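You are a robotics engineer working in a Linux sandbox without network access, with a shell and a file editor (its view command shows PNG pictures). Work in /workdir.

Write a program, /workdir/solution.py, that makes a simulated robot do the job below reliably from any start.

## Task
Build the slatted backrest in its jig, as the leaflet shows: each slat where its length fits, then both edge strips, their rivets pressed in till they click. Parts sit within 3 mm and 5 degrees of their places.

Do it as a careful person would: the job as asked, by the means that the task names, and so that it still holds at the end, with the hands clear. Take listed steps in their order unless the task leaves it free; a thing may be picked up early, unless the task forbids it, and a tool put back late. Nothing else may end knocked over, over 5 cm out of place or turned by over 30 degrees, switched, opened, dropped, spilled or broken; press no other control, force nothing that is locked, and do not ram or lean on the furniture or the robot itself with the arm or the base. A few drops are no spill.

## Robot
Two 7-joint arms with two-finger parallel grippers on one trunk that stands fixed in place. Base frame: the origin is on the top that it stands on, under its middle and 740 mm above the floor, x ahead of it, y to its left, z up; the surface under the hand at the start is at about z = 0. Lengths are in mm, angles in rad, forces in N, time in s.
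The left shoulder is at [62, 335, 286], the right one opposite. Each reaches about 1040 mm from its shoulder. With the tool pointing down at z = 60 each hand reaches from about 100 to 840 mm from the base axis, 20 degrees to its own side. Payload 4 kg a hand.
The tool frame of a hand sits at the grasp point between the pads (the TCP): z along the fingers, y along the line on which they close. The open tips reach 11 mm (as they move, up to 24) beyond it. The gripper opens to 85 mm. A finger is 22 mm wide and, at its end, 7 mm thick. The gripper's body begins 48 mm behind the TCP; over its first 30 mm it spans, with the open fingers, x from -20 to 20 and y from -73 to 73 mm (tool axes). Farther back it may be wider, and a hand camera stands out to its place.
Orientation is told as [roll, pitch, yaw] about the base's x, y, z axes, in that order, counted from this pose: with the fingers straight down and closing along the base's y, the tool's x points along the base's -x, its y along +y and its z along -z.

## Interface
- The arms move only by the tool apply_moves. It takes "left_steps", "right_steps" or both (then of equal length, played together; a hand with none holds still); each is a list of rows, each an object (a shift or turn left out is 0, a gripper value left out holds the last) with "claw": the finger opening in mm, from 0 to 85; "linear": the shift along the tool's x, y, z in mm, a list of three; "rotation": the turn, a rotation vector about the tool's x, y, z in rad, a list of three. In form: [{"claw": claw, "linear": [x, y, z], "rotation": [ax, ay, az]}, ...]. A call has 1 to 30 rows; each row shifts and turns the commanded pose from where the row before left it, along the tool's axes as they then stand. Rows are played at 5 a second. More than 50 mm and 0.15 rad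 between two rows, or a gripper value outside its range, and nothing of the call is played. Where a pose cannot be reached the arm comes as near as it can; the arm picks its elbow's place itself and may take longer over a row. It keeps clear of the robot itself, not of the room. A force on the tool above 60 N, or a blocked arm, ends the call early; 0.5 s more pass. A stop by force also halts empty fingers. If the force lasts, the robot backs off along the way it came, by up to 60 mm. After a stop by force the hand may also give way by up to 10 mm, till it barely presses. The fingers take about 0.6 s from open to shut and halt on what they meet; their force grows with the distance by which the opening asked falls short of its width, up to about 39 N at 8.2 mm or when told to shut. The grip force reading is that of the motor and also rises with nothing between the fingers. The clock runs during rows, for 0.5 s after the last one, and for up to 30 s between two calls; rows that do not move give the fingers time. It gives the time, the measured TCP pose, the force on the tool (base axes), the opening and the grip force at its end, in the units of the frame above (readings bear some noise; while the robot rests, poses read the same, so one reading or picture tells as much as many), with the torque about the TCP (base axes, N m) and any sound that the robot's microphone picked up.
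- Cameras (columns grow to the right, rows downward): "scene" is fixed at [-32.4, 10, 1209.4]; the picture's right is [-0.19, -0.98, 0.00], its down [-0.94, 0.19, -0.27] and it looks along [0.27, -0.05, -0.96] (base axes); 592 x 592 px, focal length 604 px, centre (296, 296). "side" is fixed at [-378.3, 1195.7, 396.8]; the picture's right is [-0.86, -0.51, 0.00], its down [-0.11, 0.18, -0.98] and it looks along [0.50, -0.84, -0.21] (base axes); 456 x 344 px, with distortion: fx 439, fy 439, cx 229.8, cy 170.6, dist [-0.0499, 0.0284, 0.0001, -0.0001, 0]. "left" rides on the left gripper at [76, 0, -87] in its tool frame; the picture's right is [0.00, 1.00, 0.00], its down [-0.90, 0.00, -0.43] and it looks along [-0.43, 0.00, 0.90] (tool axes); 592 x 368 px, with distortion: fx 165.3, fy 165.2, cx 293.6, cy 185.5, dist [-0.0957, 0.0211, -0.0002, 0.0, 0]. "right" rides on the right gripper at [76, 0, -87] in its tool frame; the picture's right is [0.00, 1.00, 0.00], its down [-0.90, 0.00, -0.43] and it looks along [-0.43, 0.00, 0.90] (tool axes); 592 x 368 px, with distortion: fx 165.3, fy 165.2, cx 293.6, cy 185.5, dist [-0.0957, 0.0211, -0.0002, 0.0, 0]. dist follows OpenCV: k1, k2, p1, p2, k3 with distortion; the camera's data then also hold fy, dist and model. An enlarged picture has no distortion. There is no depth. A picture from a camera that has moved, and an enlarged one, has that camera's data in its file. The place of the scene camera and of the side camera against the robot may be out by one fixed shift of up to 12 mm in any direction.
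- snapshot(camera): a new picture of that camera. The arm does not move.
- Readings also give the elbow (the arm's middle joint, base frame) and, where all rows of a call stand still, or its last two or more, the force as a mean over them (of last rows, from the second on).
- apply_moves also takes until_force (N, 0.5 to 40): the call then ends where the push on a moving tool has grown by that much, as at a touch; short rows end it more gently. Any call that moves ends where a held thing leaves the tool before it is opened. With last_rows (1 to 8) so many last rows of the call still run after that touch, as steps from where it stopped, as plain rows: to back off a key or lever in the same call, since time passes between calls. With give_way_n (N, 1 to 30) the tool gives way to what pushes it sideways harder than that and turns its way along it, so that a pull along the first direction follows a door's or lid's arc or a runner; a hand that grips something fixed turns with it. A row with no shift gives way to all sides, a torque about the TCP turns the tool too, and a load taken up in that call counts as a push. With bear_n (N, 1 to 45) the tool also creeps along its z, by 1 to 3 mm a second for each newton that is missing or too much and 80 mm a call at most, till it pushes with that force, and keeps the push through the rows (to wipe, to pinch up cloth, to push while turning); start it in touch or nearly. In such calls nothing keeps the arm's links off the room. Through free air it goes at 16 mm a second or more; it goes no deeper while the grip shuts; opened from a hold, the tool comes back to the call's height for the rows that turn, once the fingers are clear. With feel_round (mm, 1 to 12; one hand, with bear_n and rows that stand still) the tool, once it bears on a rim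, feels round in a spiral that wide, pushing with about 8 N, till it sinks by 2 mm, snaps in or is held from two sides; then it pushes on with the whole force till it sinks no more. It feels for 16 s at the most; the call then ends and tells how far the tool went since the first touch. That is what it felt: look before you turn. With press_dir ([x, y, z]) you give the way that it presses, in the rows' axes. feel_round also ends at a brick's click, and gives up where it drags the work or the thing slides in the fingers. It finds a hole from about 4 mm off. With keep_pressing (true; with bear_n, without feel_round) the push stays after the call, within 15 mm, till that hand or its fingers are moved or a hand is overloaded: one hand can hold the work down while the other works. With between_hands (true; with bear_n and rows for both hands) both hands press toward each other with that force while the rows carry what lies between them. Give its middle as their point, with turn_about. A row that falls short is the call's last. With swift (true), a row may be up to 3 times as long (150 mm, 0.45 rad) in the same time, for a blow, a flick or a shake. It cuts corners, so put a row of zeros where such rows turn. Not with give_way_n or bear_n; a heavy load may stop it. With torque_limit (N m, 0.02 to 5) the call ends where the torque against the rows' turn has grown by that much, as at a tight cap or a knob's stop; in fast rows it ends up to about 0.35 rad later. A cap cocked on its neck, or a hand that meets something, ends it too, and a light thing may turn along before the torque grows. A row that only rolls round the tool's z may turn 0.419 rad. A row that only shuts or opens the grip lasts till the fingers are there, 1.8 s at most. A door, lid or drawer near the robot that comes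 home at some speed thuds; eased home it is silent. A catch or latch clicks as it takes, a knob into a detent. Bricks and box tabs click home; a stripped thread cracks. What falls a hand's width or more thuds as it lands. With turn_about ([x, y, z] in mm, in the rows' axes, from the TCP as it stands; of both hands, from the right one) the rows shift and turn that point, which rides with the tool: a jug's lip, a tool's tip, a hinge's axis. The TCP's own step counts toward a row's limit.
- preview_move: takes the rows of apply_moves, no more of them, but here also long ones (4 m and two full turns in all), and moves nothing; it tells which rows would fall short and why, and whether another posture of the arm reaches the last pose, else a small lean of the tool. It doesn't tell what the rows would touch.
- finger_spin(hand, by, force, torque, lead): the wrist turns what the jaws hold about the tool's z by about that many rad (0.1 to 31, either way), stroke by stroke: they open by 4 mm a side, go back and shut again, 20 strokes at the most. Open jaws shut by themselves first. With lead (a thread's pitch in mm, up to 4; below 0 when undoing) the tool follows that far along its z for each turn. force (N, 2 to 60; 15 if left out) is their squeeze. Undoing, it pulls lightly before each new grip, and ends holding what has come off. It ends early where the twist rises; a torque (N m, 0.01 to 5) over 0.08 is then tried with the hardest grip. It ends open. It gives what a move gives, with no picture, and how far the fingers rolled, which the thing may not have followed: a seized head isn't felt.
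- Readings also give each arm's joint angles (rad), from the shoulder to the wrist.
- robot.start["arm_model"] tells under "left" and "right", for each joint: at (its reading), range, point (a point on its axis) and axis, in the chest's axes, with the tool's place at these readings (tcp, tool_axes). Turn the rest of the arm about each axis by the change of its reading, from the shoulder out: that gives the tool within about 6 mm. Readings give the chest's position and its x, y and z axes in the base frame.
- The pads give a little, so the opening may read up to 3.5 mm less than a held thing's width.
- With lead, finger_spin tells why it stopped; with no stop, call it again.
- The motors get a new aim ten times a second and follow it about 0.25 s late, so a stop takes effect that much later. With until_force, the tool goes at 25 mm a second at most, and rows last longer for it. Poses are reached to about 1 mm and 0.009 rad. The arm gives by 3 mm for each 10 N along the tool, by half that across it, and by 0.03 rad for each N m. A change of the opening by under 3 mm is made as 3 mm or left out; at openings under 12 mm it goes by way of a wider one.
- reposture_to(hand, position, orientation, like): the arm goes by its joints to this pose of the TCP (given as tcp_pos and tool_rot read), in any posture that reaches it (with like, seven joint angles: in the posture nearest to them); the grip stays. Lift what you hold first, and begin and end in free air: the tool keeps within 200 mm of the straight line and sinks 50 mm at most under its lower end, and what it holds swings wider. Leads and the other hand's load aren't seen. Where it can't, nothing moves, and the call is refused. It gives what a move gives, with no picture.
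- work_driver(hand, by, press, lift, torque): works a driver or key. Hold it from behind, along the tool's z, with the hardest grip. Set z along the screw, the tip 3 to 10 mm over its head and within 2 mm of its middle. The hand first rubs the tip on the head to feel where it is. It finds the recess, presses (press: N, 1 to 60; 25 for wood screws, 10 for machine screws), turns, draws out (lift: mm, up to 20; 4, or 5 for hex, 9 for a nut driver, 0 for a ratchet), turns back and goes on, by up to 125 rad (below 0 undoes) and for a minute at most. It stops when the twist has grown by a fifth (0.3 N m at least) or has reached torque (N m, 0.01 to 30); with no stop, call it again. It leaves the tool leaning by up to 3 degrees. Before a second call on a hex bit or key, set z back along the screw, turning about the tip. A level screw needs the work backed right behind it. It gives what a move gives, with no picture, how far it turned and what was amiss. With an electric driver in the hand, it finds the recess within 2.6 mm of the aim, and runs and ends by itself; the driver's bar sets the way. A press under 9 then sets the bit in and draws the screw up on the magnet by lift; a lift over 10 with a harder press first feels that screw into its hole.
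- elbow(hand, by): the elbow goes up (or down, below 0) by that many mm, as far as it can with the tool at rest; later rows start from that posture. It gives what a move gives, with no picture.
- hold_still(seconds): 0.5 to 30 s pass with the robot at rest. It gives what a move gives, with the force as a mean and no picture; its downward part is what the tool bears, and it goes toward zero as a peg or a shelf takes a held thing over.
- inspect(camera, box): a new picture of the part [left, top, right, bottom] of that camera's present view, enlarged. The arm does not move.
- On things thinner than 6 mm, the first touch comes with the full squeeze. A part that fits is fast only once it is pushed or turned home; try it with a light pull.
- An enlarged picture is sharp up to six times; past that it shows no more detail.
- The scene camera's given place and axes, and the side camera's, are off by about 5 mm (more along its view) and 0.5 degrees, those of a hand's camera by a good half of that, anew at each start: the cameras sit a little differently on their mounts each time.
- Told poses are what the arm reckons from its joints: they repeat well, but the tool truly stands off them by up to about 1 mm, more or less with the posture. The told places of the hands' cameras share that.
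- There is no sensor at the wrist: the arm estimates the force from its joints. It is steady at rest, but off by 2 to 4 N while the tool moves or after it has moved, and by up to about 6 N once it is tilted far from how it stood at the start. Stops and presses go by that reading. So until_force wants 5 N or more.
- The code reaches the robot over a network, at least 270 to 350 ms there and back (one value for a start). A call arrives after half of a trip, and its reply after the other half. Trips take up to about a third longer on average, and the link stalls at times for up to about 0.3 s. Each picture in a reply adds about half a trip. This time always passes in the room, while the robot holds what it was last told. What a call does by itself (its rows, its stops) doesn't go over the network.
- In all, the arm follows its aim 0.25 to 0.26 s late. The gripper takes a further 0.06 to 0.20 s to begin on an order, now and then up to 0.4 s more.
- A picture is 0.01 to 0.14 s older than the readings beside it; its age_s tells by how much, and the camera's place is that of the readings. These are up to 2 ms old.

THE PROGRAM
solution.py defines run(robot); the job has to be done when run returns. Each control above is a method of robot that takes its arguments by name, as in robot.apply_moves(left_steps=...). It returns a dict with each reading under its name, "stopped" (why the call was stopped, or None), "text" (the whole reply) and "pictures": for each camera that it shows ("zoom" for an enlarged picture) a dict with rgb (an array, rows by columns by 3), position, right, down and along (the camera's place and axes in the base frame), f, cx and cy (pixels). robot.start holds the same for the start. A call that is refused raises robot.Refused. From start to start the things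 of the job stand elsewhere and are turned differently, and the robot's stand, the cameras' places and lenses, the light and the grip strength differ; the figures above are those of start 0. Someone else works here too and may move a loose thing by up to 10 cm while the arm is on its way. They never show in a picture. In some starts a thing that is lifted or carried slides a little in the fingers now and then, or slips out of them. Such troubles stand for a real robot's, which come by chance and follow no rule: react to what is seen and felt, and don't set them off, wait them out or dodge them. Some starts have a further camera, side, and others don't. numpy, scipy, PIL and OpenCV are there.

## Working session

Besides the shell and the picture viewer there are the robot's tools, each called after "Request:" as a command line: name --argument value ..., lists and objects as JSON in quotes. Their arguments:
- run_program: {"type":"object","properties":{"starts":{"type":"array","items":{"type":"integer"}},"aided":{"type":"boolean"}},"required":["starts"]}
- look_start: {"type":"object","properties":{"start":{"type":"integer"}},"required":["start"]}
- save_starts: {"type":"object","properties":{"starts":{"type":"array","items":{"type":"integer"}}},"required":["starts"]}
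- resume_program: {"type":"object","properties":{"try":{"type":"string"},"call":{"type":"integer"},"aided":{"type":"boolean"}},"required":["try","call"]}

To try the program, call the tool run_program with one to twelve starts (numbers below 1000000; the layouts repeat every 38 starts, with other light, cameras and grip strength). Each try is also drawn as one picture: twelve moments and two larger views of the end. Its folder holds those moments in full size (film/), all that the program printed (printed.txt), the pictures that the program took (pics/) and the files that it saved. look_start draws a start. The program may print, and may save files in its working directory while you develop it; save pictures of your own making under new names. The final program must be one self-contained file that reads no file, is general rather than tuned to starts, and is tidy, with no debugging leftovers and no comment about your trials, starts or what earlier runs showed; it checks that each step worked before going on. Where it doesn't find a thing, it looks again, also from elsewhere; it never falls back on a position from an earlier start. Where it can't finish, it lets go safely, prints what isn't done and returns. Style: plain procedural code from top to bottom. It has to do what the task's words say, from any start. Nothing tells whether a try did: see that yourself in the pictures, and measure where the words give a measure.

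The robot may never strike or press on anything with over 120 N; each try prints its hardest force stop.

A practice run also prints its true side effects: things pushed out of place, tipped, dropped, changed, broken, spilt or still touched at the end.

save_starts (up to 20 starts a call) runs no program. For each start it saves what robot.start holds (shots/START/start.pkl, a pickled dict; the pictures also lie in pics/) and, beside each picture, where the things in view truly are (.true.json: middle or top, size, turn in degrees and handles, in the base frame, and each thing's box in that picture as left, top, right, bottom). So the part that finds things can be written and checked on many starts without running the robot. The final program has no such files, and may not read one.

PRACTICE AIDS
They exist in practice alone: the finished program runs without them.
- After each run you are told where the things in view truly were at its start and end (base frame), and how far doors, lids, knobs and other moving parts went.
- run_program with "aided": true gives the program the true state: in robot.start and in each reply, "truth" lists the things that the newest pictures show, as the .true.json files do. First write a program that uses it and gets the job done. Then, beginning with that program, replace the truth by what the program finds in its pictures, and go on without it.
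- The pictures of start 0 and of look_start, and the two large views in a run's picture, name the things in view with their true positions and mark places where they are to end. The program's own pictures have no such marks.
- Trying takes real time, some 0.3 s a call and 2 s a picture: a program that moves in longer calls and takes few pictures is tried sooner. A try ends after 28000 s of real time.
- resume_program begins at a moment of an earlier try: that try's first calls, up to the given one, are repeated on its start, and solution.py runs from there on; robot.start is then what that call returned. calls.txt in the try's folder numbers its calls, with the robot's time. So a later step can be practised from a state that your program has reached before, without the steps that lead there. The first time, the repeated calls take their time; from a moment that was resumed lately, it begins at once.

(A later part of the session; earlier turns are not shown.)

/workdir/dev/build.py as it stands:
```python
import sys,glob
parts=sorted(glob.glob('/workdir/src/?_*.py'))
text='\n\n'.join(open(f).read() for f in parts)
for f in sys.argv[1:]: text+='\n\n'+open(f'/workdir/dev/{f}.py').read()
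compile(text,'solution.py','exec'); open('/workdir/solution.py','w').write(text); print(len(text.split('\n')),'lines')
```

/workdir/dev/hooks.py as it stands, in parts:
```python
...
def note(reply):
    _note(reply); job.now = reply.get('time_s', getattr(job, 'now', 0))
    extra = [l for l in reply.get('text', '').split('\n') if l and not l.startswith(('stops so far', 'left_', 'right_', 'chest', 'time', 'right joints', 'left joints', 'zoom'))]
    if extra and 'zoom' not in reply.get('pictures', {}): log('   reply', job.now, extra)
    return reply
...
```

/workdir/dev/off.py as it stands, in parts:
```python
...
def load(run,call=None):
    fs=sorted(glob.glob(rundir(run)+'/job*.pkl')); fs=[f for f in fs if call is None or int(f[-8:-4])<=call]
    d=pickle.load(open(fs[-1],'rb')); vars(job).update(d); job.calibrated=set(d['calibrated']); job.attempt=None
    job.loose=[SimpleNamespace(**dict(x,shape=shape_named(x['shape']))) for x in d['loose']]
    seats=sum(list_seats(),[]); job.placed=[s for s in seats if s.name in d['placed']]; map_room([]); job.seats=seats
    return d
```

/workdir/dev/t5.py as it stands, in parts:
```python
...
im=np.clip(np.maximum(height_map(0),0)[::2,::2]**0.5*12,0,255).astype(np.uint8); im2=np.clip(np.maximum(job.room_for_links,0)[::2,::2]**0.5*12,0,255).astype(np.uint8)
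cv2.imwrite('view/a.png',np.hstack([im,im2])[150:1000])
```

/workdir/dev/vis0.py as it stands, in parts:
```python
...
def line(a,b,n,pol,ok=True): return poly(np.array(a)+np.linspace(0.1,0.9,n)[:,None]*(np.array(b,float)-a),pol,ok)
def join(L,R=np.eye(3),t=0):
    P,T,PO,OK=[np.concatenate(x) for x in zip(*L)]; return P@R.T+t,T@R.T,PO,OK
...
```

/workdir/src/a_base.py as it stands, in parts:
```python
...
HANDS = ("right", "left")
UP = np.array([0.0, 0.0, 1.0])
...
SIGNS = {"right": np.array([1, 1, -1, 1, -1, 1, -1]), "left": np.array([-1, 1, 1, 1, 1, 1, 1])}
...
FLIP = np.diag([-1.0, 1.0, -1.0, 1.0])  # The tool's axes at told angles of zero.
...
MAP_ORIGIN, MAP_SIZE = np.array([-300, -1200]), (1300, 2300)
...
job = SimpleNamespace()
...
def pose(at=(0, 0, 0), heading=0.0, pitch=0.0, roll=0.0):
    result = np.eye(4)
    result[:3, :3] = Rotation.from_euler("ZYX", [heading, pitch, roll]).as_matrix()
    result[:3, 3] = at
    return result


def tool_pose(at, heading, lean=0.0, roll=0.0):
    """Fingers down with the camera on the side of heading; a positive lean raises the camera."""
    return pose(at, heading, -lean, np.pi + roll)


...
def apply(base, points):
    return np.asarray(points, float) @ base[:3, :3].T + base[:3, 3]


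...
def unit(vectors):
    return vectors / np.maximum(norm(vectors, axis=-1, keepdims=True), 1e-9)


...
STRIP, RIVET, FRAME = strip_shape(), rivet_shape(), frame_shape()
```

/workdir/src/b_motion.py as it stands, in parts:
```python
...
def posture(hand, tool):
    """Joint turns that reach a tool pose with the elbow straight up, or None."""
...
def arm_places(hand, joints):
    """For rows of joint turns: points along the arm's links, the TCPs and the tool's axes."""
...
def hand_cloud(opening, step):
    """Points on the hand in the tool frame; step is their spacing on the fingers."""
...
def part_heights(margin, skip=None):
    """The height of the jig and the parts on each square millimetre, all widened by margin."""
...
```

```bash
cd /workdir; cat > dev/x4.py <<'E'
def run(robot):
    vars(job).update(robot=robot, arm={hand: SimpleNamespace(load=None) for hand in HANDS}, clicks=0)
    note(robot.start); note(robot.hold_still(seconds=0.5))
    for h in HANDS: job.arm[h].aim = job.arm[h].tool
    def P(r): return pose(r[:3], *np.radians(r[3:]))
    h = 'left'; arm = job.arm[h]
    def go(r, like=True, quiet=False, J=None):
        T = P(r); J = posture(h, T) if J is None else J
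        k = dict(like=(SIGNS[h] * J).tolist()) if like else {}
        t, J0 = job.now, arm.joints
        try:
            a = note(robot.reposture_to(hand=h, position=T[:3, 3].tolist(), orientation=Rotation.from_matrix((T @ FLIP)[:3, :3]).as_euler("xyz").tolist(), **k))
            arm.aim = T; dq = abs(arm.joints - J0).max()
            if not quiet or a['stopped']: print(r[:5], 'OK' if like else 'ok-nolike', f'dq {dq:.2f} t {job.now - t:.1f} off {abs(arm.joints - J).max():.2f} w {arm.opening:.0f}', (a['stopped'] or '')[:50])
            return True
        except robot.Refused as e:
            print(r[:5], 'REFUSED', like); return False
    for a, b in (([261, -39, 130, -151, 0, 180], [130, -160, 65, -150, -43, 180]), ([261, -39, 130, -151, 0, 180], [245, -250, 78, 120, 24, 180]),
                 ([316, 106, 90, 18, 0, 180], [478, 1, 79, 60, 24, 180]), ([166, 87, 90, -79, 0, 180], [445, 225, 66, -60, -34, 180])):
        print('from', a); go(a, quiet=True); J = posture(h, P(b))
        for dz, like in ((0, True), (0, False), (20, True), (50, True)):
            if go([b[0], b[1], b[2] + dz] + b[3:], like, J=J): go(a, quiet=True)
E
python dev/build.py hooks x4
```

```text
1936 lines
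```

Request:
resume_program --try "022_start9" --call 389

```text
start 9: the program ran to its end; ended at 834 s after 36 calls; force stops 1, the hardest at 80 N; side effects: none; picture: runs/025_start9/film.png
truly, at the start (base frame, mm): back slat middle [173.0, 197.0, 14.0], turned 1.0 degrees; back slat middle [372.0, 262.0, 14.0], turned 5.0 degrees; back slat middle [409.0, 327.0, 14.0], turned 3.0 degrees; back slat middle [363.0, 372.0, 14.0], turned 0.0 degrees; back slat middle [356.0, -290.0, 14.0], turned 0.0 degrees; back slat middle [402.0, -337.0, 14.0], turned 0.0 degrees; back slat middle [398.0, -386.0, 14.0], turned -3.0 degrees; edge strip middle [395.0, 421.0, 4.0], turned -89.0 degrees; edge strip middle [338.0, -475.0, 4.0], turned -90.0 degrees; push rivet middle [318.0, -527.0, 8.0], turned -107.0 degrees; push rivet middle [351.0, -268.0, 8.0], turned -107.0 degrees; push rivet middle [282.0, -204.0, 10.0], turned -92.0 degrees; push rivet middle [516.0, -248.0, 8.0], turned -100.0 degrees; leaflet middle [664.0, -81.0, 133.0], turned -91.0 degrees; backrest frame middle [361.0, -15.0, 19.0], turned -90.0 degrees
truly, at the end (base frame, mm): back slat middle [361.0, -16.0, 30.0], turned 90.0 degrees; back slat middle [277.0, -16.0, 30.0], turned -90.0 degrees; back slat middle [417.0, -16.0, 30.0], turned 90.0 degrees; back slat middle [333.0, -16.0, 30.0], turned 90.0 degrees; back slat middle [444.0, -16.0, 30.0], turned -90.0 degrees; back slat middle [305.0, -16.0, 30.0], turned -90.0 degrees; back slat middle [389.0, -16.0, 30.0], turned -90.0 degrees; edge strip middle [363.0, 107.0, 28.0], turned -99.0 degrees; edge strip middle [360.0, -142.0, 28.0], turned -80.0 degrees; push rivet middle [318.0, -527.0, 8.0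], turned -107.0 degrees; push rivet middle [351.0, -268.0, 8.0], turned -107.0 degrees; push rivet middle [268.0, 103.0, 29.0], turned 67.0 degrees; push rivet middle [472.0, -122.0, 30.0], turned 83.0 degrees; backrest frame middle [361.0, -16.0, 19.0], turned -90.0 degrees
from [261, -39, 130, -151, 0, 180]
[130, -160, 65, -150, -43] OK dq 1.02 t 4.3 off 0.06 w 6 
[130, -160, 65, -150, -43] ok-nolike dq 0.59 t 2.7 off 0.57 w 6 
[130, -160, 85, -150, -43] OK dq 1.00 t 4.0 off 0.07 w 6 
[130, -160, 115, -150, -43] OK dq 0.97 t 4.0 off 0.13 w 6 
from [261, -39, 130, -151, 0, 180]
[245, -250, 78, 120, 24] OK dq 0.93 t 3.8 off 0.09 w 6 
[245, -250, 78, 120, 24] ok-nolike dq 0.71 t 3.1 off 0.36 w 6 
[245, -250, 98, 120, 24] OK dq 0.97 t 3.9 off 0.07 w 6 
[245, -250, 128, 120, 24] OK dq 0.98 t 3.9 off 0.12 w 6 
from [316, 106, 90, 18, 0, 180]
[478, 1, 79, 60, 24] OK dq 0.62 t 2.9 off 0.01 w 6 
[478, 1, 79, 60, 24] ok-nolike dq 0.63 t 2.7 off 0.06 w 6 
[478, 1, 99, 60, 24] OK dq 0.64 t 2.6 off 0.04 w 6 
[478, 1, 129, 60, 24] OK dq 0.66 t 2.8 off 0.09 w 6 
from [166, 87, 90, -79, 0, 180]
[445, 225, 66, -60, -34] REFUSED True
[445, 225, 66, -60, -34] ok-nolike dq 0.97 t 3.9 off 1.27 w 0 stopped (left hand): the force on the tool passed 
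[445, 225, 86, -60, -34] OK dq 1.59 t 5.7 off 0.15 w 0 
[445, 225, 116, -60, -34] OK dq 1.73 t 6.2 off 0.32 w 0
```

```bash
cd /workdir; python - <<'E'
t=open('dev/x4.py').read()
t=t[:t.index("    for a, b in ((")]+'''    a = [166, 87, 90, -79, 0, 180]; J = posture(h, P([445, 225, 66, -60, -34, 180]))
    for z in (66, 68, 72, 78, 86):
        if go([445, 225, z, -60, -34, 180], J=J): break
    print('vertical')
    for z in (66, 60, 50, 40, 32):
        go([445, 225, z, -60, -34, 180], J=J)
    go([445, 225, 66, -60, -34, 180], J=J)
    print('back'); go(a)
    go([166, 87, 130, -79, 0, 180]); go([445, 225, 66, -60, -34, 180], J=J)
    go([166, 87, 130, -79, 0, 180])
    print('over the frame')
    for z in (100, 85, 75, 68, 62): go([360, 105, z, -79, 0, 180])
'''
open('dev/x4.py','w').write(t)
E
python dev/build.py hooks x4
```

```text
1943 lines
```

Request:
resume_program --try "022_start9" --call 389

```text
start 9: the program ran to its end; ended at 721 s after 21 calls; force stops 0; side effects: br rivet2 is still touched; picture: runs/026_start9/film.png
truly, at the start (base frame, mm): back slat middle [173.0, 197.0, 14.0], turned 1.0 degrees; back slat middle [372.0, 262.0, 14.0], turned 5.0 degrees; back slat middle [409.0, 327.0, 14.0], turned 3.0 degrees; back slat middle [363.0, 372.0, 14.0], turned 0.0 degrees; back slat middle [356.0, -290.0, 14.0], turned 0.0 degrees; back slat middle [402.0, -337.0, 14.0], turned 0.0 degrees; back slat middle [398.0, -386.0, 14.0], turned -3.0 degrees; edge strip middle [395.0, 421.0, 4.0], turned -89.0 degrees; edge strip middle [338.0, -475.0, 4.0], turned -90.0 degrees; push rivet middle [318.0, -527.0, 8.0], turned -107.0 degrees; push rivet middle [351.0, -268.0, 8.0], turned -107.0 degrees; push rivet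 middle [282.0, -204.0, 10.0], turned -92.0 degrees; push rivet middle [516.0, -248.0, 8.0], turned -100.0 degrees; leaflet middle [664.0, -81.0, 133.0], turned -91.0 degrees; backrest frame middle [361.0, -15.0, 19.0], turned -90.0 degrees
truly, at the end (base frame, mm): back slat middle [362.0, -15.0, 30.0], turned 90.0 degrees; back slat middle [278.0, -15.0, 30.0], turned -90.0 degrees; back slat middle [417.0, -15.0, 30.0], turned 90.0 degrees; back slat middle [334.0, -15.0, 30.0], turned 90.0 degrees; back slat middle [446.0, -15.0, 30.0], turned -90.0 degrees; back slat middle [306.0, -15.0, 30.0], turned -90.0 degrees; back slat middle [390.0, -15.0, 30.0], turned -90.0 degrees; edge strip middle [365.0, 111.0, 28.0], turned -100.0 degrees; edge strip middle [361.0, -141.0, 28.0], turned -80.0 degrees; push rivet middle [318.0, -527.0, 8.0], turned -107.0 degrees; push rivet middle [351.0, -268.0, 8.0], turned -107.0 degrees; push rivet middle [454.0, 208.0, 54.0], turned 17.0 degrees; push rivet middle [472.0, -121.0, 30.0], turned 83.0 degrees; backrest frame middle [361.0, -15.0, 19.0], turned -90.0 degrees; arm pad middle [326.0, 520.0, 14.0], turned -90.0 degrees; leaflet middle [664.0, -81.0, 133.0], turned -91.0 degrees
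[445, 225, 66, -60, -34] REFUSED True
[445, 225, 68, -60, -34] REFUSED True
[445, 225, 72, -60, -34] REFUSED True
[445, 225, 78, -60, -34] REFUSED True
[445, 225, 86, -60, -34] REFUSED True
vertical
[445, 225, 66, -60, -34] REFUSED True
[445, 225, 60, -60, -34] REFUSED True
[445, 225, 50, -60, -34] REFUSED True
[445, 225, 40, -60, -34] REFUSED True
[445, 225, 32, -60, -34] OK dq 1.29 t 11.9 off 0.21 w 6 
[445, 225, 66, -60, -34] OK dq 0.22 t 1.8 off 0.03 w 6 
back
[166, 87, 90, -79, 0] REFUSED True
[166, 87, 130, -79, 0] REFUSED True
[445, 225, 66, -60, -34] OK dq 0.00 t 1.7 off 0.03 w 6 
[166, 87, 130, -79, 0] REFUSED True
over the frame
[360, 105, 100, -79, 0] REFUSED True
[360, 105, 85, -79, 0] REFUSED True
[360, 105, 75, -79, 0] REFUSED True
[360, 105, 68, -79, 0] REFUSED True
[360, 105, 62, -79, 0] REFUSED True
```

```bash
cd /workdir; cat > /tmp/a.py <<'E'
exec(open('/workdir/dev/off.py').read())
from scipy.spatial.transform import Slerp
def path(tag,h,a,b,Jb=None):
    J0,J1=[posture(h,pose(r[:3],*np.radians(list(r[3:5])+[180]))) for r in (a,b)]
    s=np.linspace(0,1,41); J=np.linspace(J0,J1,41); _,tcp,ax=arm_places(h,J); line=np.linspace(tcp[0],tcp[-1],41)
    up=ax[:,2,:]; ang=lambda u,v: np.degrees(np.arccos(np.clip((u*v).sum(-1),-1,1)))
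    R=Rotation.from_matrix(ax); S=Slerp([0,1],R[[0,-1]])(s)
    tilt=ang(ax[:,:,2],-UP); a0=ang(up,up[0]); a1=ang(up,up[-1])
    zd=ang(ax[:,:,2],unit(np.linspace(ax[0,:,2],ax[-1,:,2],41)))
    print(f'{tag} dev {norm(tcp-line,axis=1).max():4.0f} tilt {tilt[0]:3.0f} {tilt[-1]:3.0f} max {tilt.max():3.0f} | up: ends {a0[-1]:3.0f} max0 {a0.max():3.0f} max1 {a1.max():3.0f} minmax {np.minimum(a0,a1).max():3.0f} sum {(a0+a1).max()-a0[-1]:3.0f} offline {ang(up,unit(np.linspace(up[0],up[-1],41))).max():3.0f} | slerp {np.degrees((R*S.inv()).magnitude()).max():4.0f} zdev {zd.max():3.0f}',J0[4:],J1[4:])
H=[166,87,90,-79,0]; A=[445,225,66,-60,-34]
path('R','left',H,A); path('R','left',A,[360,105,100,-79,0]); path('D','left',H,[445,225,66,-60,-45]); path('D','left',H,[445,225,32,-60,-34])
path('R','left',[303,-382,73,-89,-48],[245,-250,78,120,24]); path('R','left',[303,-382,63,-89,-48],[261,-39,130,-151,0]); path('R','left',[303,-382,63,-89,-48],[291,-21,130,-147,0])
path('R','left',[148,-207,117,-100,-56],[251,-244,75,90,36])
path('R','left',[340,-384,62,-90,-48.4],[316,106,90,18,0]); path('R','left',[340,-384,62,-90,-48.4],[316,106,90,24,0]); path('A','left',[340,-384,62,-90,-48.4],[316,106,90,49,0])
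path('R','right',[388,-716,62,-1,-54.3],[325,-330,130,5,0]); path('R','right',[388,-716,62,-1,-54.3],[325,-330,130,0,0]); path('A','right',[388,-716,62,-1,-54.3],[325,-330,130,-14,0])
for b in ([445,225,150,-60,-34],[445,225,66,-60,-29],[445,225,66,-60,-20],[445,225,66,-90,-34]): path('A','left',H,b)
path('A','left',[472,-246,62,-60,-52],[275,67,130,-45,0]); path('A','left',[275,67,130,-45,0],[478,-104,74,75,40])
path('A','left',[261,-39,130,-151,0],[130,-160,65,-150,-43]); path('A','left',[261,-39,130,-151,0],[245,-250,78,120,24])
path('r','left',[445,225,90,-60,0],A)
E
python /tmp/a.py
```

```text
R dev   98 tilt   0  34 max  34 | up: ends  34 max0  34 max1  34 minmax  20 sum   6 offline  11 | slerp   10 zdev   9 [-0.    0.43  0.22] [ 1.5  -0.55 -0.35]
R dev  121 tilt  34   0 max  34 | up: ends  34 max0  34 max1  34 minmax  24 sum  17 offline  19 | slerp   18 zdev  17 [ 1.5  -0.55 -0.35] [-0.    0.64  0.74]
D dev  101 tilt   0  45 max  45 | up: ends  45 max0  45 max1  45 minmax  24 sum   4 offline  11 | slerp    9 zdev   7 [-0.    0.43  0.22] [ 1.37 -0.78 -0.03]
D dev   87 tilt   0  34 max  34 | up: ends  34 max0  34 max1  34 minmax  19 sum   5 offline  10 | slerp    8 zdev   7 [-0.    0.43  0.22] [ 1.31 -0.57 -0.13]
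R dev   41 tilt  48  24 max  48 | up: ends  72 max0  75 max1  72 minmax  51 sum  33 offline  42 | slerp   19 zdev   7 [ 1.22 -0.35 -0.89] [0.35 0.32 2.56]
R dev  110 tilt  48   0 max  48 | up: ends  48 max0  53 max1  48 minmax  36 sum  27 offline  30 | slerp   26 zdev  20 [ 1.17 -0.35 -0.84] [0.   0.8  1.56]
R dev  117 tilt  48   0 max  48 | up: ends  48 max0  53 max1  48 minmax  36 sum  27 offline  30 | slerp   27 zdev  21 [ 1.17 -0.35 -0.84] [0.   0.8  1.58]
R dev   36 tilt  56  36 max  56 | up: ends  92 max0  92 max1  92 minmax  59 sum  29 offline  45 | slerp    4 zdev   6 [ 0.66 -0.88 -0.09] [ 1.34 -0.27  2.19]
R dev  142 tilt  48   0 max  48 | up: ends  48 max0  48 max1  48 minmax  25 sum   2 offline  10 | slerp   10 zdev  22 [ 1.38 -0.39 -1.  ] [-0.    0.55 -1.03]
R dev  142 tilt  48   0 max  48 | up: ends  48 max0  48 max1  48 minmax  25 sum   3 offline  11 | slerp    9 zdev  22 [ 1.38 -0.39 -1.  ] [-0.    0.55 -1.14]
A dev  142 tilt  48   0 max  48 | up: ends  48 max0  48 max1  48 minmax  28 sum   9 offline  16 | slerp    5 zdev  22 [ 1.38 -0.39 -1.  ] [-0.    0.55 -1.57]
R dev  143 tilt  54   0 max  54 | up: ends  54 max0  54 max1  54 minmax  30 sum   6 offline  13 | slerp   14 zdev  13 [-1.5  -0.92  0.25] [-0.    0.61 -0.09]
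R dev  143 tilt  54   0 max  54 | up: ends  54 max0  54 max1  54 minmax  29 sum   5 offline  12 | slerp   13 zdev  13 [-1.5  -0.92  0.25] [-0.    0.61  0.  ]
A dev  143 tilt  54   0 max  54 | up: ends  54 max0  54 max1  54 minmax  28 sum   3 offline   9 | slerp   11 zdev  13 [-1.5  -0.92  0.25] [-0.    0.61  0.24]
A dev   55 tilt   0  34 max  34 | up: ends  34 max0  34 max1  34 minmax  20 sum   7 offline  12 | slerp   14 zdev  15 [-0.    0.43  0.22] [-1.15  0.61  2.2 ]
A dev   69 tilt   0  29 max  29 | up: ends  29 max0  29 max1  29 minmax  19 sum   9 offline  13 | slerp   14 zdev  15 [-0.    0.43  0.22] [-1.5   0.45  2.56]
A dev   55 tilt   0  20 max  20 | up: ends  20 max0  20 max1  20 minmax  12 sum   4 offline   7 | slerp    7 zdev   8 [-0.    0.43  0.22] [-1.    0.35  1.95]
A dev   44 tilt   0  34 max  34 | up: ends  34 max0  34 max1  35 minmax  21 sum  11 offline  17 | slerp   16 zdev  15 [-0.    0.43  0.22] [-0.92  0.76  2.54]
A dev   40 tilt  52   0 max  52 | up: ends  52 max0  52 max1  52 minmax  26 sum   0 offline   1 | slerp    3 zdev   5 [ 0.25 -0.49 -0.13] [-0.    0.69 -0.1 ]
A dev   39 tilt   0  40 max  40 | up: ends  40 max0  40 max1  40 minmax  23 sum   6 offline  12 | slerp    5 zdev   8 [-0.    0.69 -0.1 ] [-1.02  0.83 -1.02]
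A dev   34 tilt   0  43 max  43 | up: ends  43 max0  43 max1  43 minmax  22 sum   1 offline   6 | slerp    6 zdev   6 [0.   0.8  1.56] [-1.06  0.89  2.49]
A dev   24 tilt   0  24 max  24 | up: ends  24 max0  24 max1  24 minmax  13 sum   3 offline   6 | slerp    1 zdev   4 [0.   0.8  1.56] [0.35 0.32 2.56]
r dev  122 tilt   0  34 max  34 | up: ends  34 max0  34 max1  34 minmax  24 sum  17 offline  20 | slerp   20 zdev  20 [-0.    0.65  0.78] [ 1.5  -0.55 -0.35]
```

```bash
cd /workdir; cat > /tmp/a.py <<'E'
exec(open('/workdir/dev/off.py').read())
from scipy.spatial import cKDTree
def world(run,call):
    load(run,call); job.loose=[]; H=part_heights(0); ys,xs=np.nonzero(H>0); P=np.c_[xs+MAP_ORIGIN[0],ys+MAP_ORIGIN[1],H[ys,xs]][::3]; return cKDTree(P),H
def path(tag,h,a,b,w=14,ld=None):
    J0,J1=[posture(h,pose(r[:3],*np.radians(list(r[3:5])+[180]))) for r in (a,b)]
    J=np.linspace(J0,J1,41); _,tcp,ax=arm_places(h,J)
    out=[]
    for cloud in (hand_cloud(w,8),apply(ld,RIVET.points)):
        P=cloud@ax.transpose(0,2,1)+tcp[:,None]; d=T.query(P)[0].min(1); z=P[...,2].min(1)
        out.append(f'ends {d[0]:3.0f} {d[-1]:3.0f} min {d.min():3.0f} @{d.argmin():2d} lowz {z[0]:3.0f} {z[-1]:3.0f} {z.min():3.0f}')
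    print(tag,' | '.join(out),'tcp',tcp[[0,-1],2].round(),tcp[:,2].min().round(),tcp[:,2].max().round())
T,_=world('022_start9',374)
ld=inv(pose([281.19,-205.07,34.44],*np.radians([-80.78,0,180])))@pose([278.8,-208.98,8.33],*np.radians([54.22,-20.76,2]))
H=[166,87,90,-79,0]; A=[445,225,66,-60,-34]
for tag,a,b in [('R',H,A),('R',H,[445,225,86,-60,-34]),('R',A,[360,105,100,-79,0]),('R',A,[166,87,130,-79,0]),('D',H,[445,225,66,-60,-45]),('D',H,[445,225,32,-60,-34]),('r',[445,225,90,-60,0],A)]+[('A',H,b) for b in ([445,225,150,-60,-34],[445,225,66,-60,-29],[445,225,66,-60,-20],[445,225,66,-90,-34])]+[('A',[472,-246,62,-60,-52],[275,67,130,-45,0]),('A',[261,-39,130,-151,0],[130,-160,65,-150,-43])]: path(tag,'left',a,b,6,ld)
ld=tool_pose((0,0,0),0,0.85); ld=inv(ld@pose((0,0,-22)))@pose((0,0,0),0,0.0)
T,_=world('022_start13',None)
for tag,b in (('R',18),('R',24),('A',49)): path(tag,'left',[340,-384,62,-90,-48.4],[316,106,90,b,0],14,ld)
T,_=world('022_start27',None)
for tag,b in (('R',5),('R',0),('A',-14)): path(tag,'right',[388,-716,62,-1,-54.3],[325,-330,130,b,0],14,ld)
T,_=world('022_start1',None)
path('R','left',[303,-382,73,-89,-48],[245,-250,78,120,24],14,ld); path('R','left',[303,-382,63,-89,-48],[261,-39,130,-151,0],14,ld); path('R','left',[303,-382,138,-89,-48],[130,-160,65,-150,-43],14,ld);path('R','left',[148,-207,147,-100,-56],[251,-244,75,90,36],14,ld)
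E
python /tmp/a.py; grep -v "^ look\|   fit\|  part\|misfit\|changed by" runs/022_start1/log.txt | awk '/304.95/{f=1} f' | sed 's/array//g; s/  */ /g' | grep -v refused | cut -c1-150 | head -60
```

```text
R ends  66  53 min  15 @18 lowz  66  40  38 | ends  67  46 min  10 @20 lowz  56  39  37 tcp [90. 66.] 65.0 90.0
R ends  66  69 min  20 @21 lowz  66  60  52 | ends  67  61 min  20 @22 lowz  56  59  48 tcp [90. 86.] 80.0 90.0
R ends  53  44 min  35 @36 lowz  40  76  35 | ends  46  34 min  28 @37 lowz  39  66  33 tcp [ 66. 100.] 62.0 100.0
R ends  53  96 min  42 @21 lowz  40 106  40 | ends  46  95 min  35 @22 lowz  39  96  39 tcp [ 66. 130.] 66.0 130.0
D ends  66  53 min   1 @16 lowz  66  41  23 | ends  67  47 min   0 @19 lowz  56  42  21 tcp [90. 66.] 51.0 90.0
D ends  66  32 min   0 @17 lowz  66   6   5 | ends  67  33 min   0 @16 lowz  56   5   4 tcp [90. 32.] 32.0 90.0
r ends  70  53 min  53 @40 lowz  66  40  32 | ends  69  46 min  46 @40 lowz  56  39  30 tcp [90. 66.] 60.0 90.0
A ends  66 124 min  40 @14 lowz  66 124  66 | ends  67 120 min  38 @13 lowz  56 123  56 tcp [ 90. 150.] 90.0 150.0
A ends  66  52 min  12 @28 lowz  66  39  39 | ends  67  47 min   9 @30 lowz  56  38  38 tcp [90. 66.] 66.0 90.0
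A ends  66  51 min  15 @25 lowz  66  39  39 | ends  67  48 min   9 @28 lowz  56  35  35 tcp [90. 66.] 66.0 90.0
A ends  66  54 min   9 @22 lowz  66  40  37 | ends  67  45 min   5 @26 lowz  56  39  36 tcp [90. 66.] 65.0 90.0
A ends  40  66 min  15 @15 lowz  38 106  38 | ends  59  58 min  15 @16 lowz  41  96  40 tcp [ 62. 130.] 62.0 130.0
A ends  63  62 min  49 @11 lowz 106  40  40 | ends  54  92 min  50 @ 9 lowz  96  40  40 tcp [130.  65.] 65.0 130.0
R ends  44  61 min  14 @24 lowz  38  66  38 | ends  53  59 min  15 @26 lowz  40  53  40 tcp [62. 90.] 62.0 90.0
R ends  44  61 min  14 @24 lowz  38  66  38 | ends  53  60 min  15 @26 lowz  40  53  40 tcp [62. 90.] 62.0 90.0
A ends  44  60 min  13 @24 lowz  38  66  38 | ends  53  62 min  15 @29 lowz  40  53  40 tcp [62. 90.] 62.0 90.0
R ends  36  74 min  36 @ 0 lowz  39 106  36 | ends  41  61 min  37 @33 lowz  41  93  40 tcp [ 62. 130.] 61.0 130.0
R ends  36  74 min  36 @ 0 lowz  39 106  36 | ends  41  61 min  37 @33 lowz  41  93  40 tcp [ 62. 130.] 61.0 130.0
A ends  36  74 min  36 @ 0 lowz  39 106  37 | ends  41  61 min  37 @33 lowz  41  93  40 tcp [ 62. 130.] 61.0 130.0
R ends  54  13 min  12 @38 lowz  49  51  49 | ends  57   1 min   0 @39 lowz  51  39  39 tcp [73. 78.] 73.0 85.0
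R ends  46  67 min  35 @25 lowz  39 106  39 | ends  51  57 min  30 @29 lowz  41  93  41 tcp [ 63. 130.] 63.0 130.0
R ends 109  63 min  35 @23 lowz 114  40  39 | ends 113  98 min  41 @22 lowz 116  41  41 tcp [138.  65.] 65.0 138.0
R ends 122  11 min  10 @39 lowz 124  49  49 | ends 131   1 min   1 @40 lowz 127  38  38 tcp [147.  75.] 75.0 147.0
took rivet left cost 0.7/1.0 [ 304.95 -381.84 24.35 -89.86 -48.19 180. ] open 26 width 14.4 39.3 t 915.2
 plan left [([ 245., -250., 88., 120., 24., 180.]), ([ 245., -250., 78., 120., 24., 180.])] 0.1
 plan left [([ 303., -382., 73., -89., -48., 180.]), ([ 245., -250., 78., 120., 24., 180.])] 0.1
 plan left [([ 303., -383., 84., -89., -48., 180.]), ([ 245., -250., 78., 120., 24., 180.])] 0.1
 plan left [([ 303., -382., 93., -89., -48., 180.]), ([ 245., -250., 78., 120., 24., 180.])] 0.1
 plan left [([ 245., -250., 103., 120., 24., 180.]), ([ 245., -250., 78., 120., 24., 180.])] 0.1
!! travel Setback: no free route pic 173 t 921.1
!!!! rivet 2 no free route pic 173 t 921.1
 plan left [([ 261., -39., 130., -151., 0., 180.]), ([ 130., -160., 65., -150., -43., 180.])] 0.3
 plan left [([ 291., -21., 130., -147., 0., -180.]), ([ 130., -160., 65., -150., -43., 180.])] 0.2
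 plan left [([ 276., -30., 130., -149., 0., -180.]), ([ 130., -160., 65., -150., -43., 180.])] 0.2
 plan left [([ 303., -382., 138., -89., -48., 180.]), ([ 130., -160., 65., -150., -43., 180.])] 0.2
 plan left [([ 222., 31., 130., -151., 0., 180.]), ([ 130., -160., 65., -150., -43., 180.])] 0.3
 plan left [([ 247., 46., 130., -147., 0., -180.]), ([ 130., -160., 65., -150., -43., 180.])] 0.3
!! travel Setback: no free route pic 173 t 921.1
!! set_down Setback: no free route pic 173 t 921.1
 plan left [([445., 120., 75., 0., -43., 180.]), ([445., 120., 65., 0., -43., 180.])] 0.1
set down left cost 4.0/4.2 [445. 120. 25.9 0. -42.97 180. ] open 0 [458.88 119.89 9.32 -0.03 22.8 0.04] cpu 1.2 t 945.1
== rivet 2 pic 173 call 561 t 945.1
 plan left [([425., 120., 110., -0., -43., 180.]), ([ 148., -147., 120., -90., 0., 180.]), ([ 148., -147., 110., -90., 0., 180.])] 0.4
examined rivet [ 145.67 -223.96 7.85 -100.12 -1.92 0.11] 1.00/1.00 cpu 1.4
 plan left [([ 148., -208., 141., -100., -56., 180.]), ([ 148., -208., 61., -100., -56., 180.])] 0.1
took rivet left cost 1.8/2.3 [ 148.45 -208.37 23.39 -100.12 -55.92 180. ] open 26 width 14.4 39.4 t 976.9
 plan left [([ 148., -208., 108., -100., -56., -180.]), ([ 251., -244., 75., 90., 36., 180.])] 0.1
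 plan left [([ 251., -244., 85., 90., 36., 180.]), ([ 251., -244., 75., 90., 36., 180.])] 0.1
 plan left [([ 148., -207., 117., -100., -56., -180.]), ([ 251., -244., 75., 90., 36., 180.])] 0.1
 plan left [([ 148., -207., 127., -100., -56., -180.]), ([ 251., -244., 75., 90., 36., 180.])] 0.1
 plan left [([ 148., -207., 137., -100., -56., -180.]), ([ 251., -244., 75., 90., 36., 180.])] 0.1
 plan left [([ 148., -207., 147., -100., -56., -180.]), ([ 251., -244., 75., 90., 36., 180.])] 0.1
!! travel Setback: no free route pic 176 t 985.6
!!!! rivet 2 no free route pic 176 t 985.6
 plan left [([ 231., -54., 130., -156., 0., -180.]), ([ 130., -195., 66., -150., -43., 180.])] 0.2
 plan left [([ 277., -30., 130., -149., 0., -180.]), ([ 130., -195., 66., -150., -43., 180.])] 0.2
 plan left [([ 254., -42., 130., -152., 0., -180.]), ([ 130., -195., 66., -150., -43., 180.])] 0.2
 plan left [([ 235., 39., 130., -149., 0., -180.]), ([ 130., -195., 66., -150., -43., 180.])] 0.2
 plan left [([ 198., 19., 130., -156., 0., -180.]), ([ 130., -195., 66., -150., -43., 180.])] 0.2
 plan left [([ 217., 28., 130., -152., 0., -180.]), ([ 130., -195., 66., -150., -43., 180.])] 0.2
!! travel Setback: no free route pic 176 t 985.6
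!! set_down Setback: no free route pic 176 t 985.6
 plan left [([ 231., -54., 130., -156., 0., -180.]), ([ 165., -195., 65., -150., -46., 180.])] 0.2
 plan left [([ 305., -11., 130., -144., 0., -180.]), ([ 165., -195., 65., -150., -46., 180.])] 0.2
 plan left [([ 269., -34., 130., -150., 0., 180.]), ([ 165., -195., 65., -150., -46., 180.])] 0.2
 plan left [([ 198., 19., 130., -156., 0., -180.]), ([ 165., -195., 65., -150., -46., 180.])] 0.2
 plan left [([ 258., 54., 130., -144., 0., -180.]), ([ 165., -195., 65., -150., -46., 180.])] 0.2
 plan left [([ 229., 35., 130., -150., 0., 180.]), ([ 165., -195., 65., -150., -46., 180.])] 0.2
!! travel Setback: no free route pic 176 t 985.6
!! set_down Setback: no free route pic 176 t 985.6
 plan left [([195., 102., 130., 31., 0., 180.]), ([410., 120., 65., 60., -46., 180.])] 0.2
set down left cost 3.2/3.7 [410. 120. 25.48 60. -45.84 180. ] open 0 [416.26 131.6 8.76 60.02 7.99 0.11] cpu 1.6 t 1015.8
== rivet 2 pic 176 call 606 t 1015.8
 plan left [([399., 101., 90., 60., -46., 180.]), ([ 79., -138., 110., 0., 0., 180.])] 0.1
examined rivet [ 152.42 -142.9 7.81 122.87 -1.15 0.41] 0.99/1.00 cpu 1.1
took rivet left cost 1.0/1.0 [ 152.71 -143.36 26.62 -57.13 -0. 180. ] open 26 width 14.8 40.0 t 1038.8
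set down left cost 2.4/2.7 [ 130. -125. 26.04 30. -5.73 180. ] open 0 [ 131.44 -124.09 8.33 -150.17 4.87 0.41] cpu 2.2 t 1054.5
== rivet 2 pic 179 call 624 t 1054.5
examined rivet [ 132.2 -123.55 7.81 -149.36 -1.25 -0.97] 1.00/1.00 cpu 1.0
 plan left [([ 145., -116., 87., -149., -51., -180.]), ([ 145., -116., 62., -149., -51., -180.])] 0.1
took rivet left cost 2.0/3.2 [ 144.69 -116.16 24.59 -149.36 -51.25 -180. ] open 26 width 14.8 39.5 t 1086.3
 plan left [([ 143., -115., 88., -149., -51., -180.]), ([ 260., -245., 73., 59., 40., 180.])] 0.1
 plan left [([ 260., -245., 83., 59., 40., 180.]), ([ 260., -245., 73., 59., 40., 180.])] 0.1
```

```bash
cd /workdir; cat > dev/x4.py <<'E'
def run(robot):
    vars(job).update(robot=robot, arm={hand: SimpleNamespace(load=None) for hand in HANDS}, clicks=0)
    note(robot.start); note(robot.hold_still(seconds=0.5))
    for h in HANDS: job.arm[h].aim = job.arm[h].tool
    h = 'left'; arm = job.arm[h]; rng = np.random.default_rng(1); out = []
    def go(T, J):
        t, J0 = job.now, arm.joints
        try: a = note(robot.reposture_to(hand=h, position=T[:3, 3].tolist(), like=(SIGNS[h] * J).tolist(), orientation=Rotation.from_matrix((T @ FLIP)[:3, :3]).as_euler("xyz").tolist()))
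        except robot.Refused: a = None
        out.append(dict(J0=J0, J=J, J1=arm.joints, t=job.now - t, ok=a is not None, stopped=a and a['stopped'], w=arm.opening)); return a
    T = tool_pose((330, 200, 330), -0.4); go(T, posture(h, T))
    for k in range(260):
        if k == 150: note(robot.apply_moves(left_steps=[{'claw': 30}, {}]))
        want = rng.uniform(15, 190 if k >= 150 else 130)
        for _ in range(20000):
            at = arm.tool[:3, 3] + rng.normal(size=3) * [1, 1, 0.3] * rng.choice([15, 50, 120, 250])
            if not (150 < at[0] < 470 and -30 < at[1] < 650 and 280 < at[2] < 400): continue
            T = tool_pose(at, rng.uniform(-np.pi, np.pi), rng.uniform(-1, 1), rng.uniform(-0.3, 0.3)); J = posture(h, T)
            if J is None or J[3] > 2.35: continue
            links, tcp, _ = arm_places(h, np.linspace(arm.joints, J, 21)); dev = norm(tcp - np.linspace(tcp[0], tcp[-1], 21), axis=1).max()
            if abs(dev - want) < 15 and tcp[:, 2].min() > tcp[[0, -1], 2].min() - 40 and tcp[:, 0].max() < 520 and tcp[:, 0].min() > 140 and abs(J - arm.joints).max() < 2.2: break
        else: continue
        go(T, J)
    _pk.dump(out, open('moves.pkl', 'wb'))
E
python dev/build.py hooks x4
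```

```text
1938 lines
```

Request:
resume_program --try "022_start9" --call 389

```text
start 9: the program ran to its end; ended at 2022 s after 259 calls; force stops 0; side effects: none; picture: runs/027_start9/film.png
truly, at the start (base frame, mm): back slat middle [173.0, 197.0, 14.0], turned 1.0 degrees; back slat middle [372.0, 262.0, 14.0], turned 5.0 degrees; back slat middle [409.0, 327.0, 14.0], turned 3.0 degrees; back slat middle [363.0, 372.0, 14.0], turned 0.0 degrees; back slat middle [356.0, -290.0, 14.0], turned 0.0 degrees; back slat middle [402.0, -337.0, 14.0], turned 0.0 degrees; back slat middle [398.0, -386.0, 14.0], turned -3.0 degrees; edge strip middle [395.0, 421.0, 4.0], turned -89.0 degrees; edge strip middle [338.0, -475.0, 4.0], turned -90.0 degrees; push rivet middle [318.0, -527.0, 8.0], turned -107.0 degrees; push rivet middle [351.0, -268.0, 8.0], turned -107.0 degrees; push rivet middle [282.0, -204.0, 10.0], turned -92.0 degrees; push rivet middle [516.0, -248.0, 8.0], turned -100.0 degrees; leaflet middle [664.0, -81.0, 133.0], turned -91.0 degrees; backrest frame middle [361.0, -15.0, 19.0], turned -90.0 degrees
truly, at the end (base frame, mm): back slat middle [362.0, -15.0, 30.0], turned 90.0 degrees; back slat middle [278.0, -15.0, 30.0], turned -90.0 degrees; back slat middle [418.0, -15.0, 30.0], turned 90.0 degrees; back slat middle [334.0, -15.0, 30.0], turned 90.0 degrees; back slat middle [446.0, -15.0, 30.0], turned -90.0 degrees; back slat middle [306.0, -15.0, 30.0], turned -90.0 degrees; back slat middle [390.0, -15.0, 30.0], turned -90.0 degrees; edge strip middle [362.0, 109.0, 28.0], turned -100.0 degrees; edge strip middle [361.0, -141.0, 28.0], turned -80.0 degrees; push rivet middle [318.0, -527.0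, 8.0], turned -107.0 degrees; push rivet middle [351.0, -268.0, 8.0], turned -107.0 degrees; push rivet middle [300.0, 283.0, 8.0], turned -44.0 degrees; push rivet middle [473.0, -122.0, 30.0], turned 83.0 degrees; cross screwdriver middle [500.0, 627.0, 101.0], turned -90.0 degrees; arm pad middle [326.0, 520.0, 14.0], turned -90.0 degrees; electric cross screwdriver middle [500.0, 712.0, 159.0], turned -90.0 degrees
```

```bash
cd /workdir; cat > /tmp/a.py <<'E'
exec(open('/workdir/dev/off.py').read())
import matplotlib; matplotlib.use('Agg'); import matplotlib.pyplot as plt
M=pickle.load(open(sorted(glob.glob('runs/*/moves.pkl'))[-1],'rb'))
fig,A=plt.subplots(2,2,figsize=(13,9))
for m in M:
    J1=m['J1'] if m['ok'] else m['J']
    _,tcp,ax=arm_places('left',np.linspace(m['J0'],J1,41)); d=tcp[-1]-tcp[0]; L=norm(d); s=np.clip((tcp-tcp[0])@d/L**2,0,1); dev=norm(tcp-tcp[0]-s[:,None]*d,axis=1).max()
    dq=abs(J1-m['J0']).max(); ld=3<m['w']<12
    c='r' if not m['ok'] else 'b' if m['t']>3.6*dq+1.2 and m['t']>2.2 else 'g'
    A[0,int(ld)].plot(L,dev,c+('x' if m['ok'] and abs(m['J']-m['J1']).max()>0.4 else '.'))
    if m['ok']: A[1,int(ld)].plot(dq,m['t'],c+'.')
    if m['stopped']: print(m['stopped'])
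for a in A.ravel(): a.grid()
plt.savefig('view/a.png',dpi=80)
E
python /tmp/a.py
```

```text
Traceback (most recent call last):
  File "/tmp/a.py", line 2, in <module>
    import matplotlib; matplotlib.use('Agg'); import matplotlib.pyplot as plt
    ^^^^^^^^^^^^^^^^^
ModuleNotFoundError: No module named 'matplotlib'
```

```bash
cd /workdir; cat > /tmp/a.py <<'E'
exec(open('/workdir/dev/off.py').read())
M=pickle.load(open(sorted(glob.glob('runs/*/moves.pkl'))[-1],'rb'))
im=np.full((900,1300,3),255,np.uint8)
for k in (0,1):
    for v in range(0,601,50): cv2.line(im,(20+650*k+v,20),(20+650*k+v,420),(220,)*3); 
    for v in range(0,201,25): cv2.line(im,(20+650*k,420-2*v),(620+650*k,420-2*v),(220,)*3); cv2.putText(im,str(v),(650*k,420-2*v),0,0.35,(0,0,0))
for m in M:
    J1=m['J1'] if m['ok'] else m['J']
    _,tcp,ax=arm_places('left',np.linspace(m['J0'],J1,41)); d=tcp[-1]-tcp[0]; L=norm(d); s=np.clip((tcp-tcp[0])@d/L**2,0,1); dev=norm(tcp-tcp[0]-s[:,None]*d,axis=1).max()
    dq=abs(J1-m['J0']).max(); ld=int(3<m['w']<12)
    c=(0,0,255) if not m['ok'] else (255,0,0) if m['t']>3.6*dq+1.2 and m['t']>2.2 else (0,160,0)
    cv2.circle(im,(int(20+650*ld+L),int(420-2*dev)),4,c,1 if m['ok'] and abs(m['J']-m['J1']).max()>0.4 else -1)
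    if m['ok']: cv2.circle(im,(int(20+650*ld+dq*200),int(880-20*m['t'])),3,c,-1)
    if m['stopped']: print(m['stopped'])
cv2.imwrite('view/a.png',im)
E
python /tmp/a.py
```

```text
stopped (left hand): the held thing left the tool; the commanded pose is now the measured one
```

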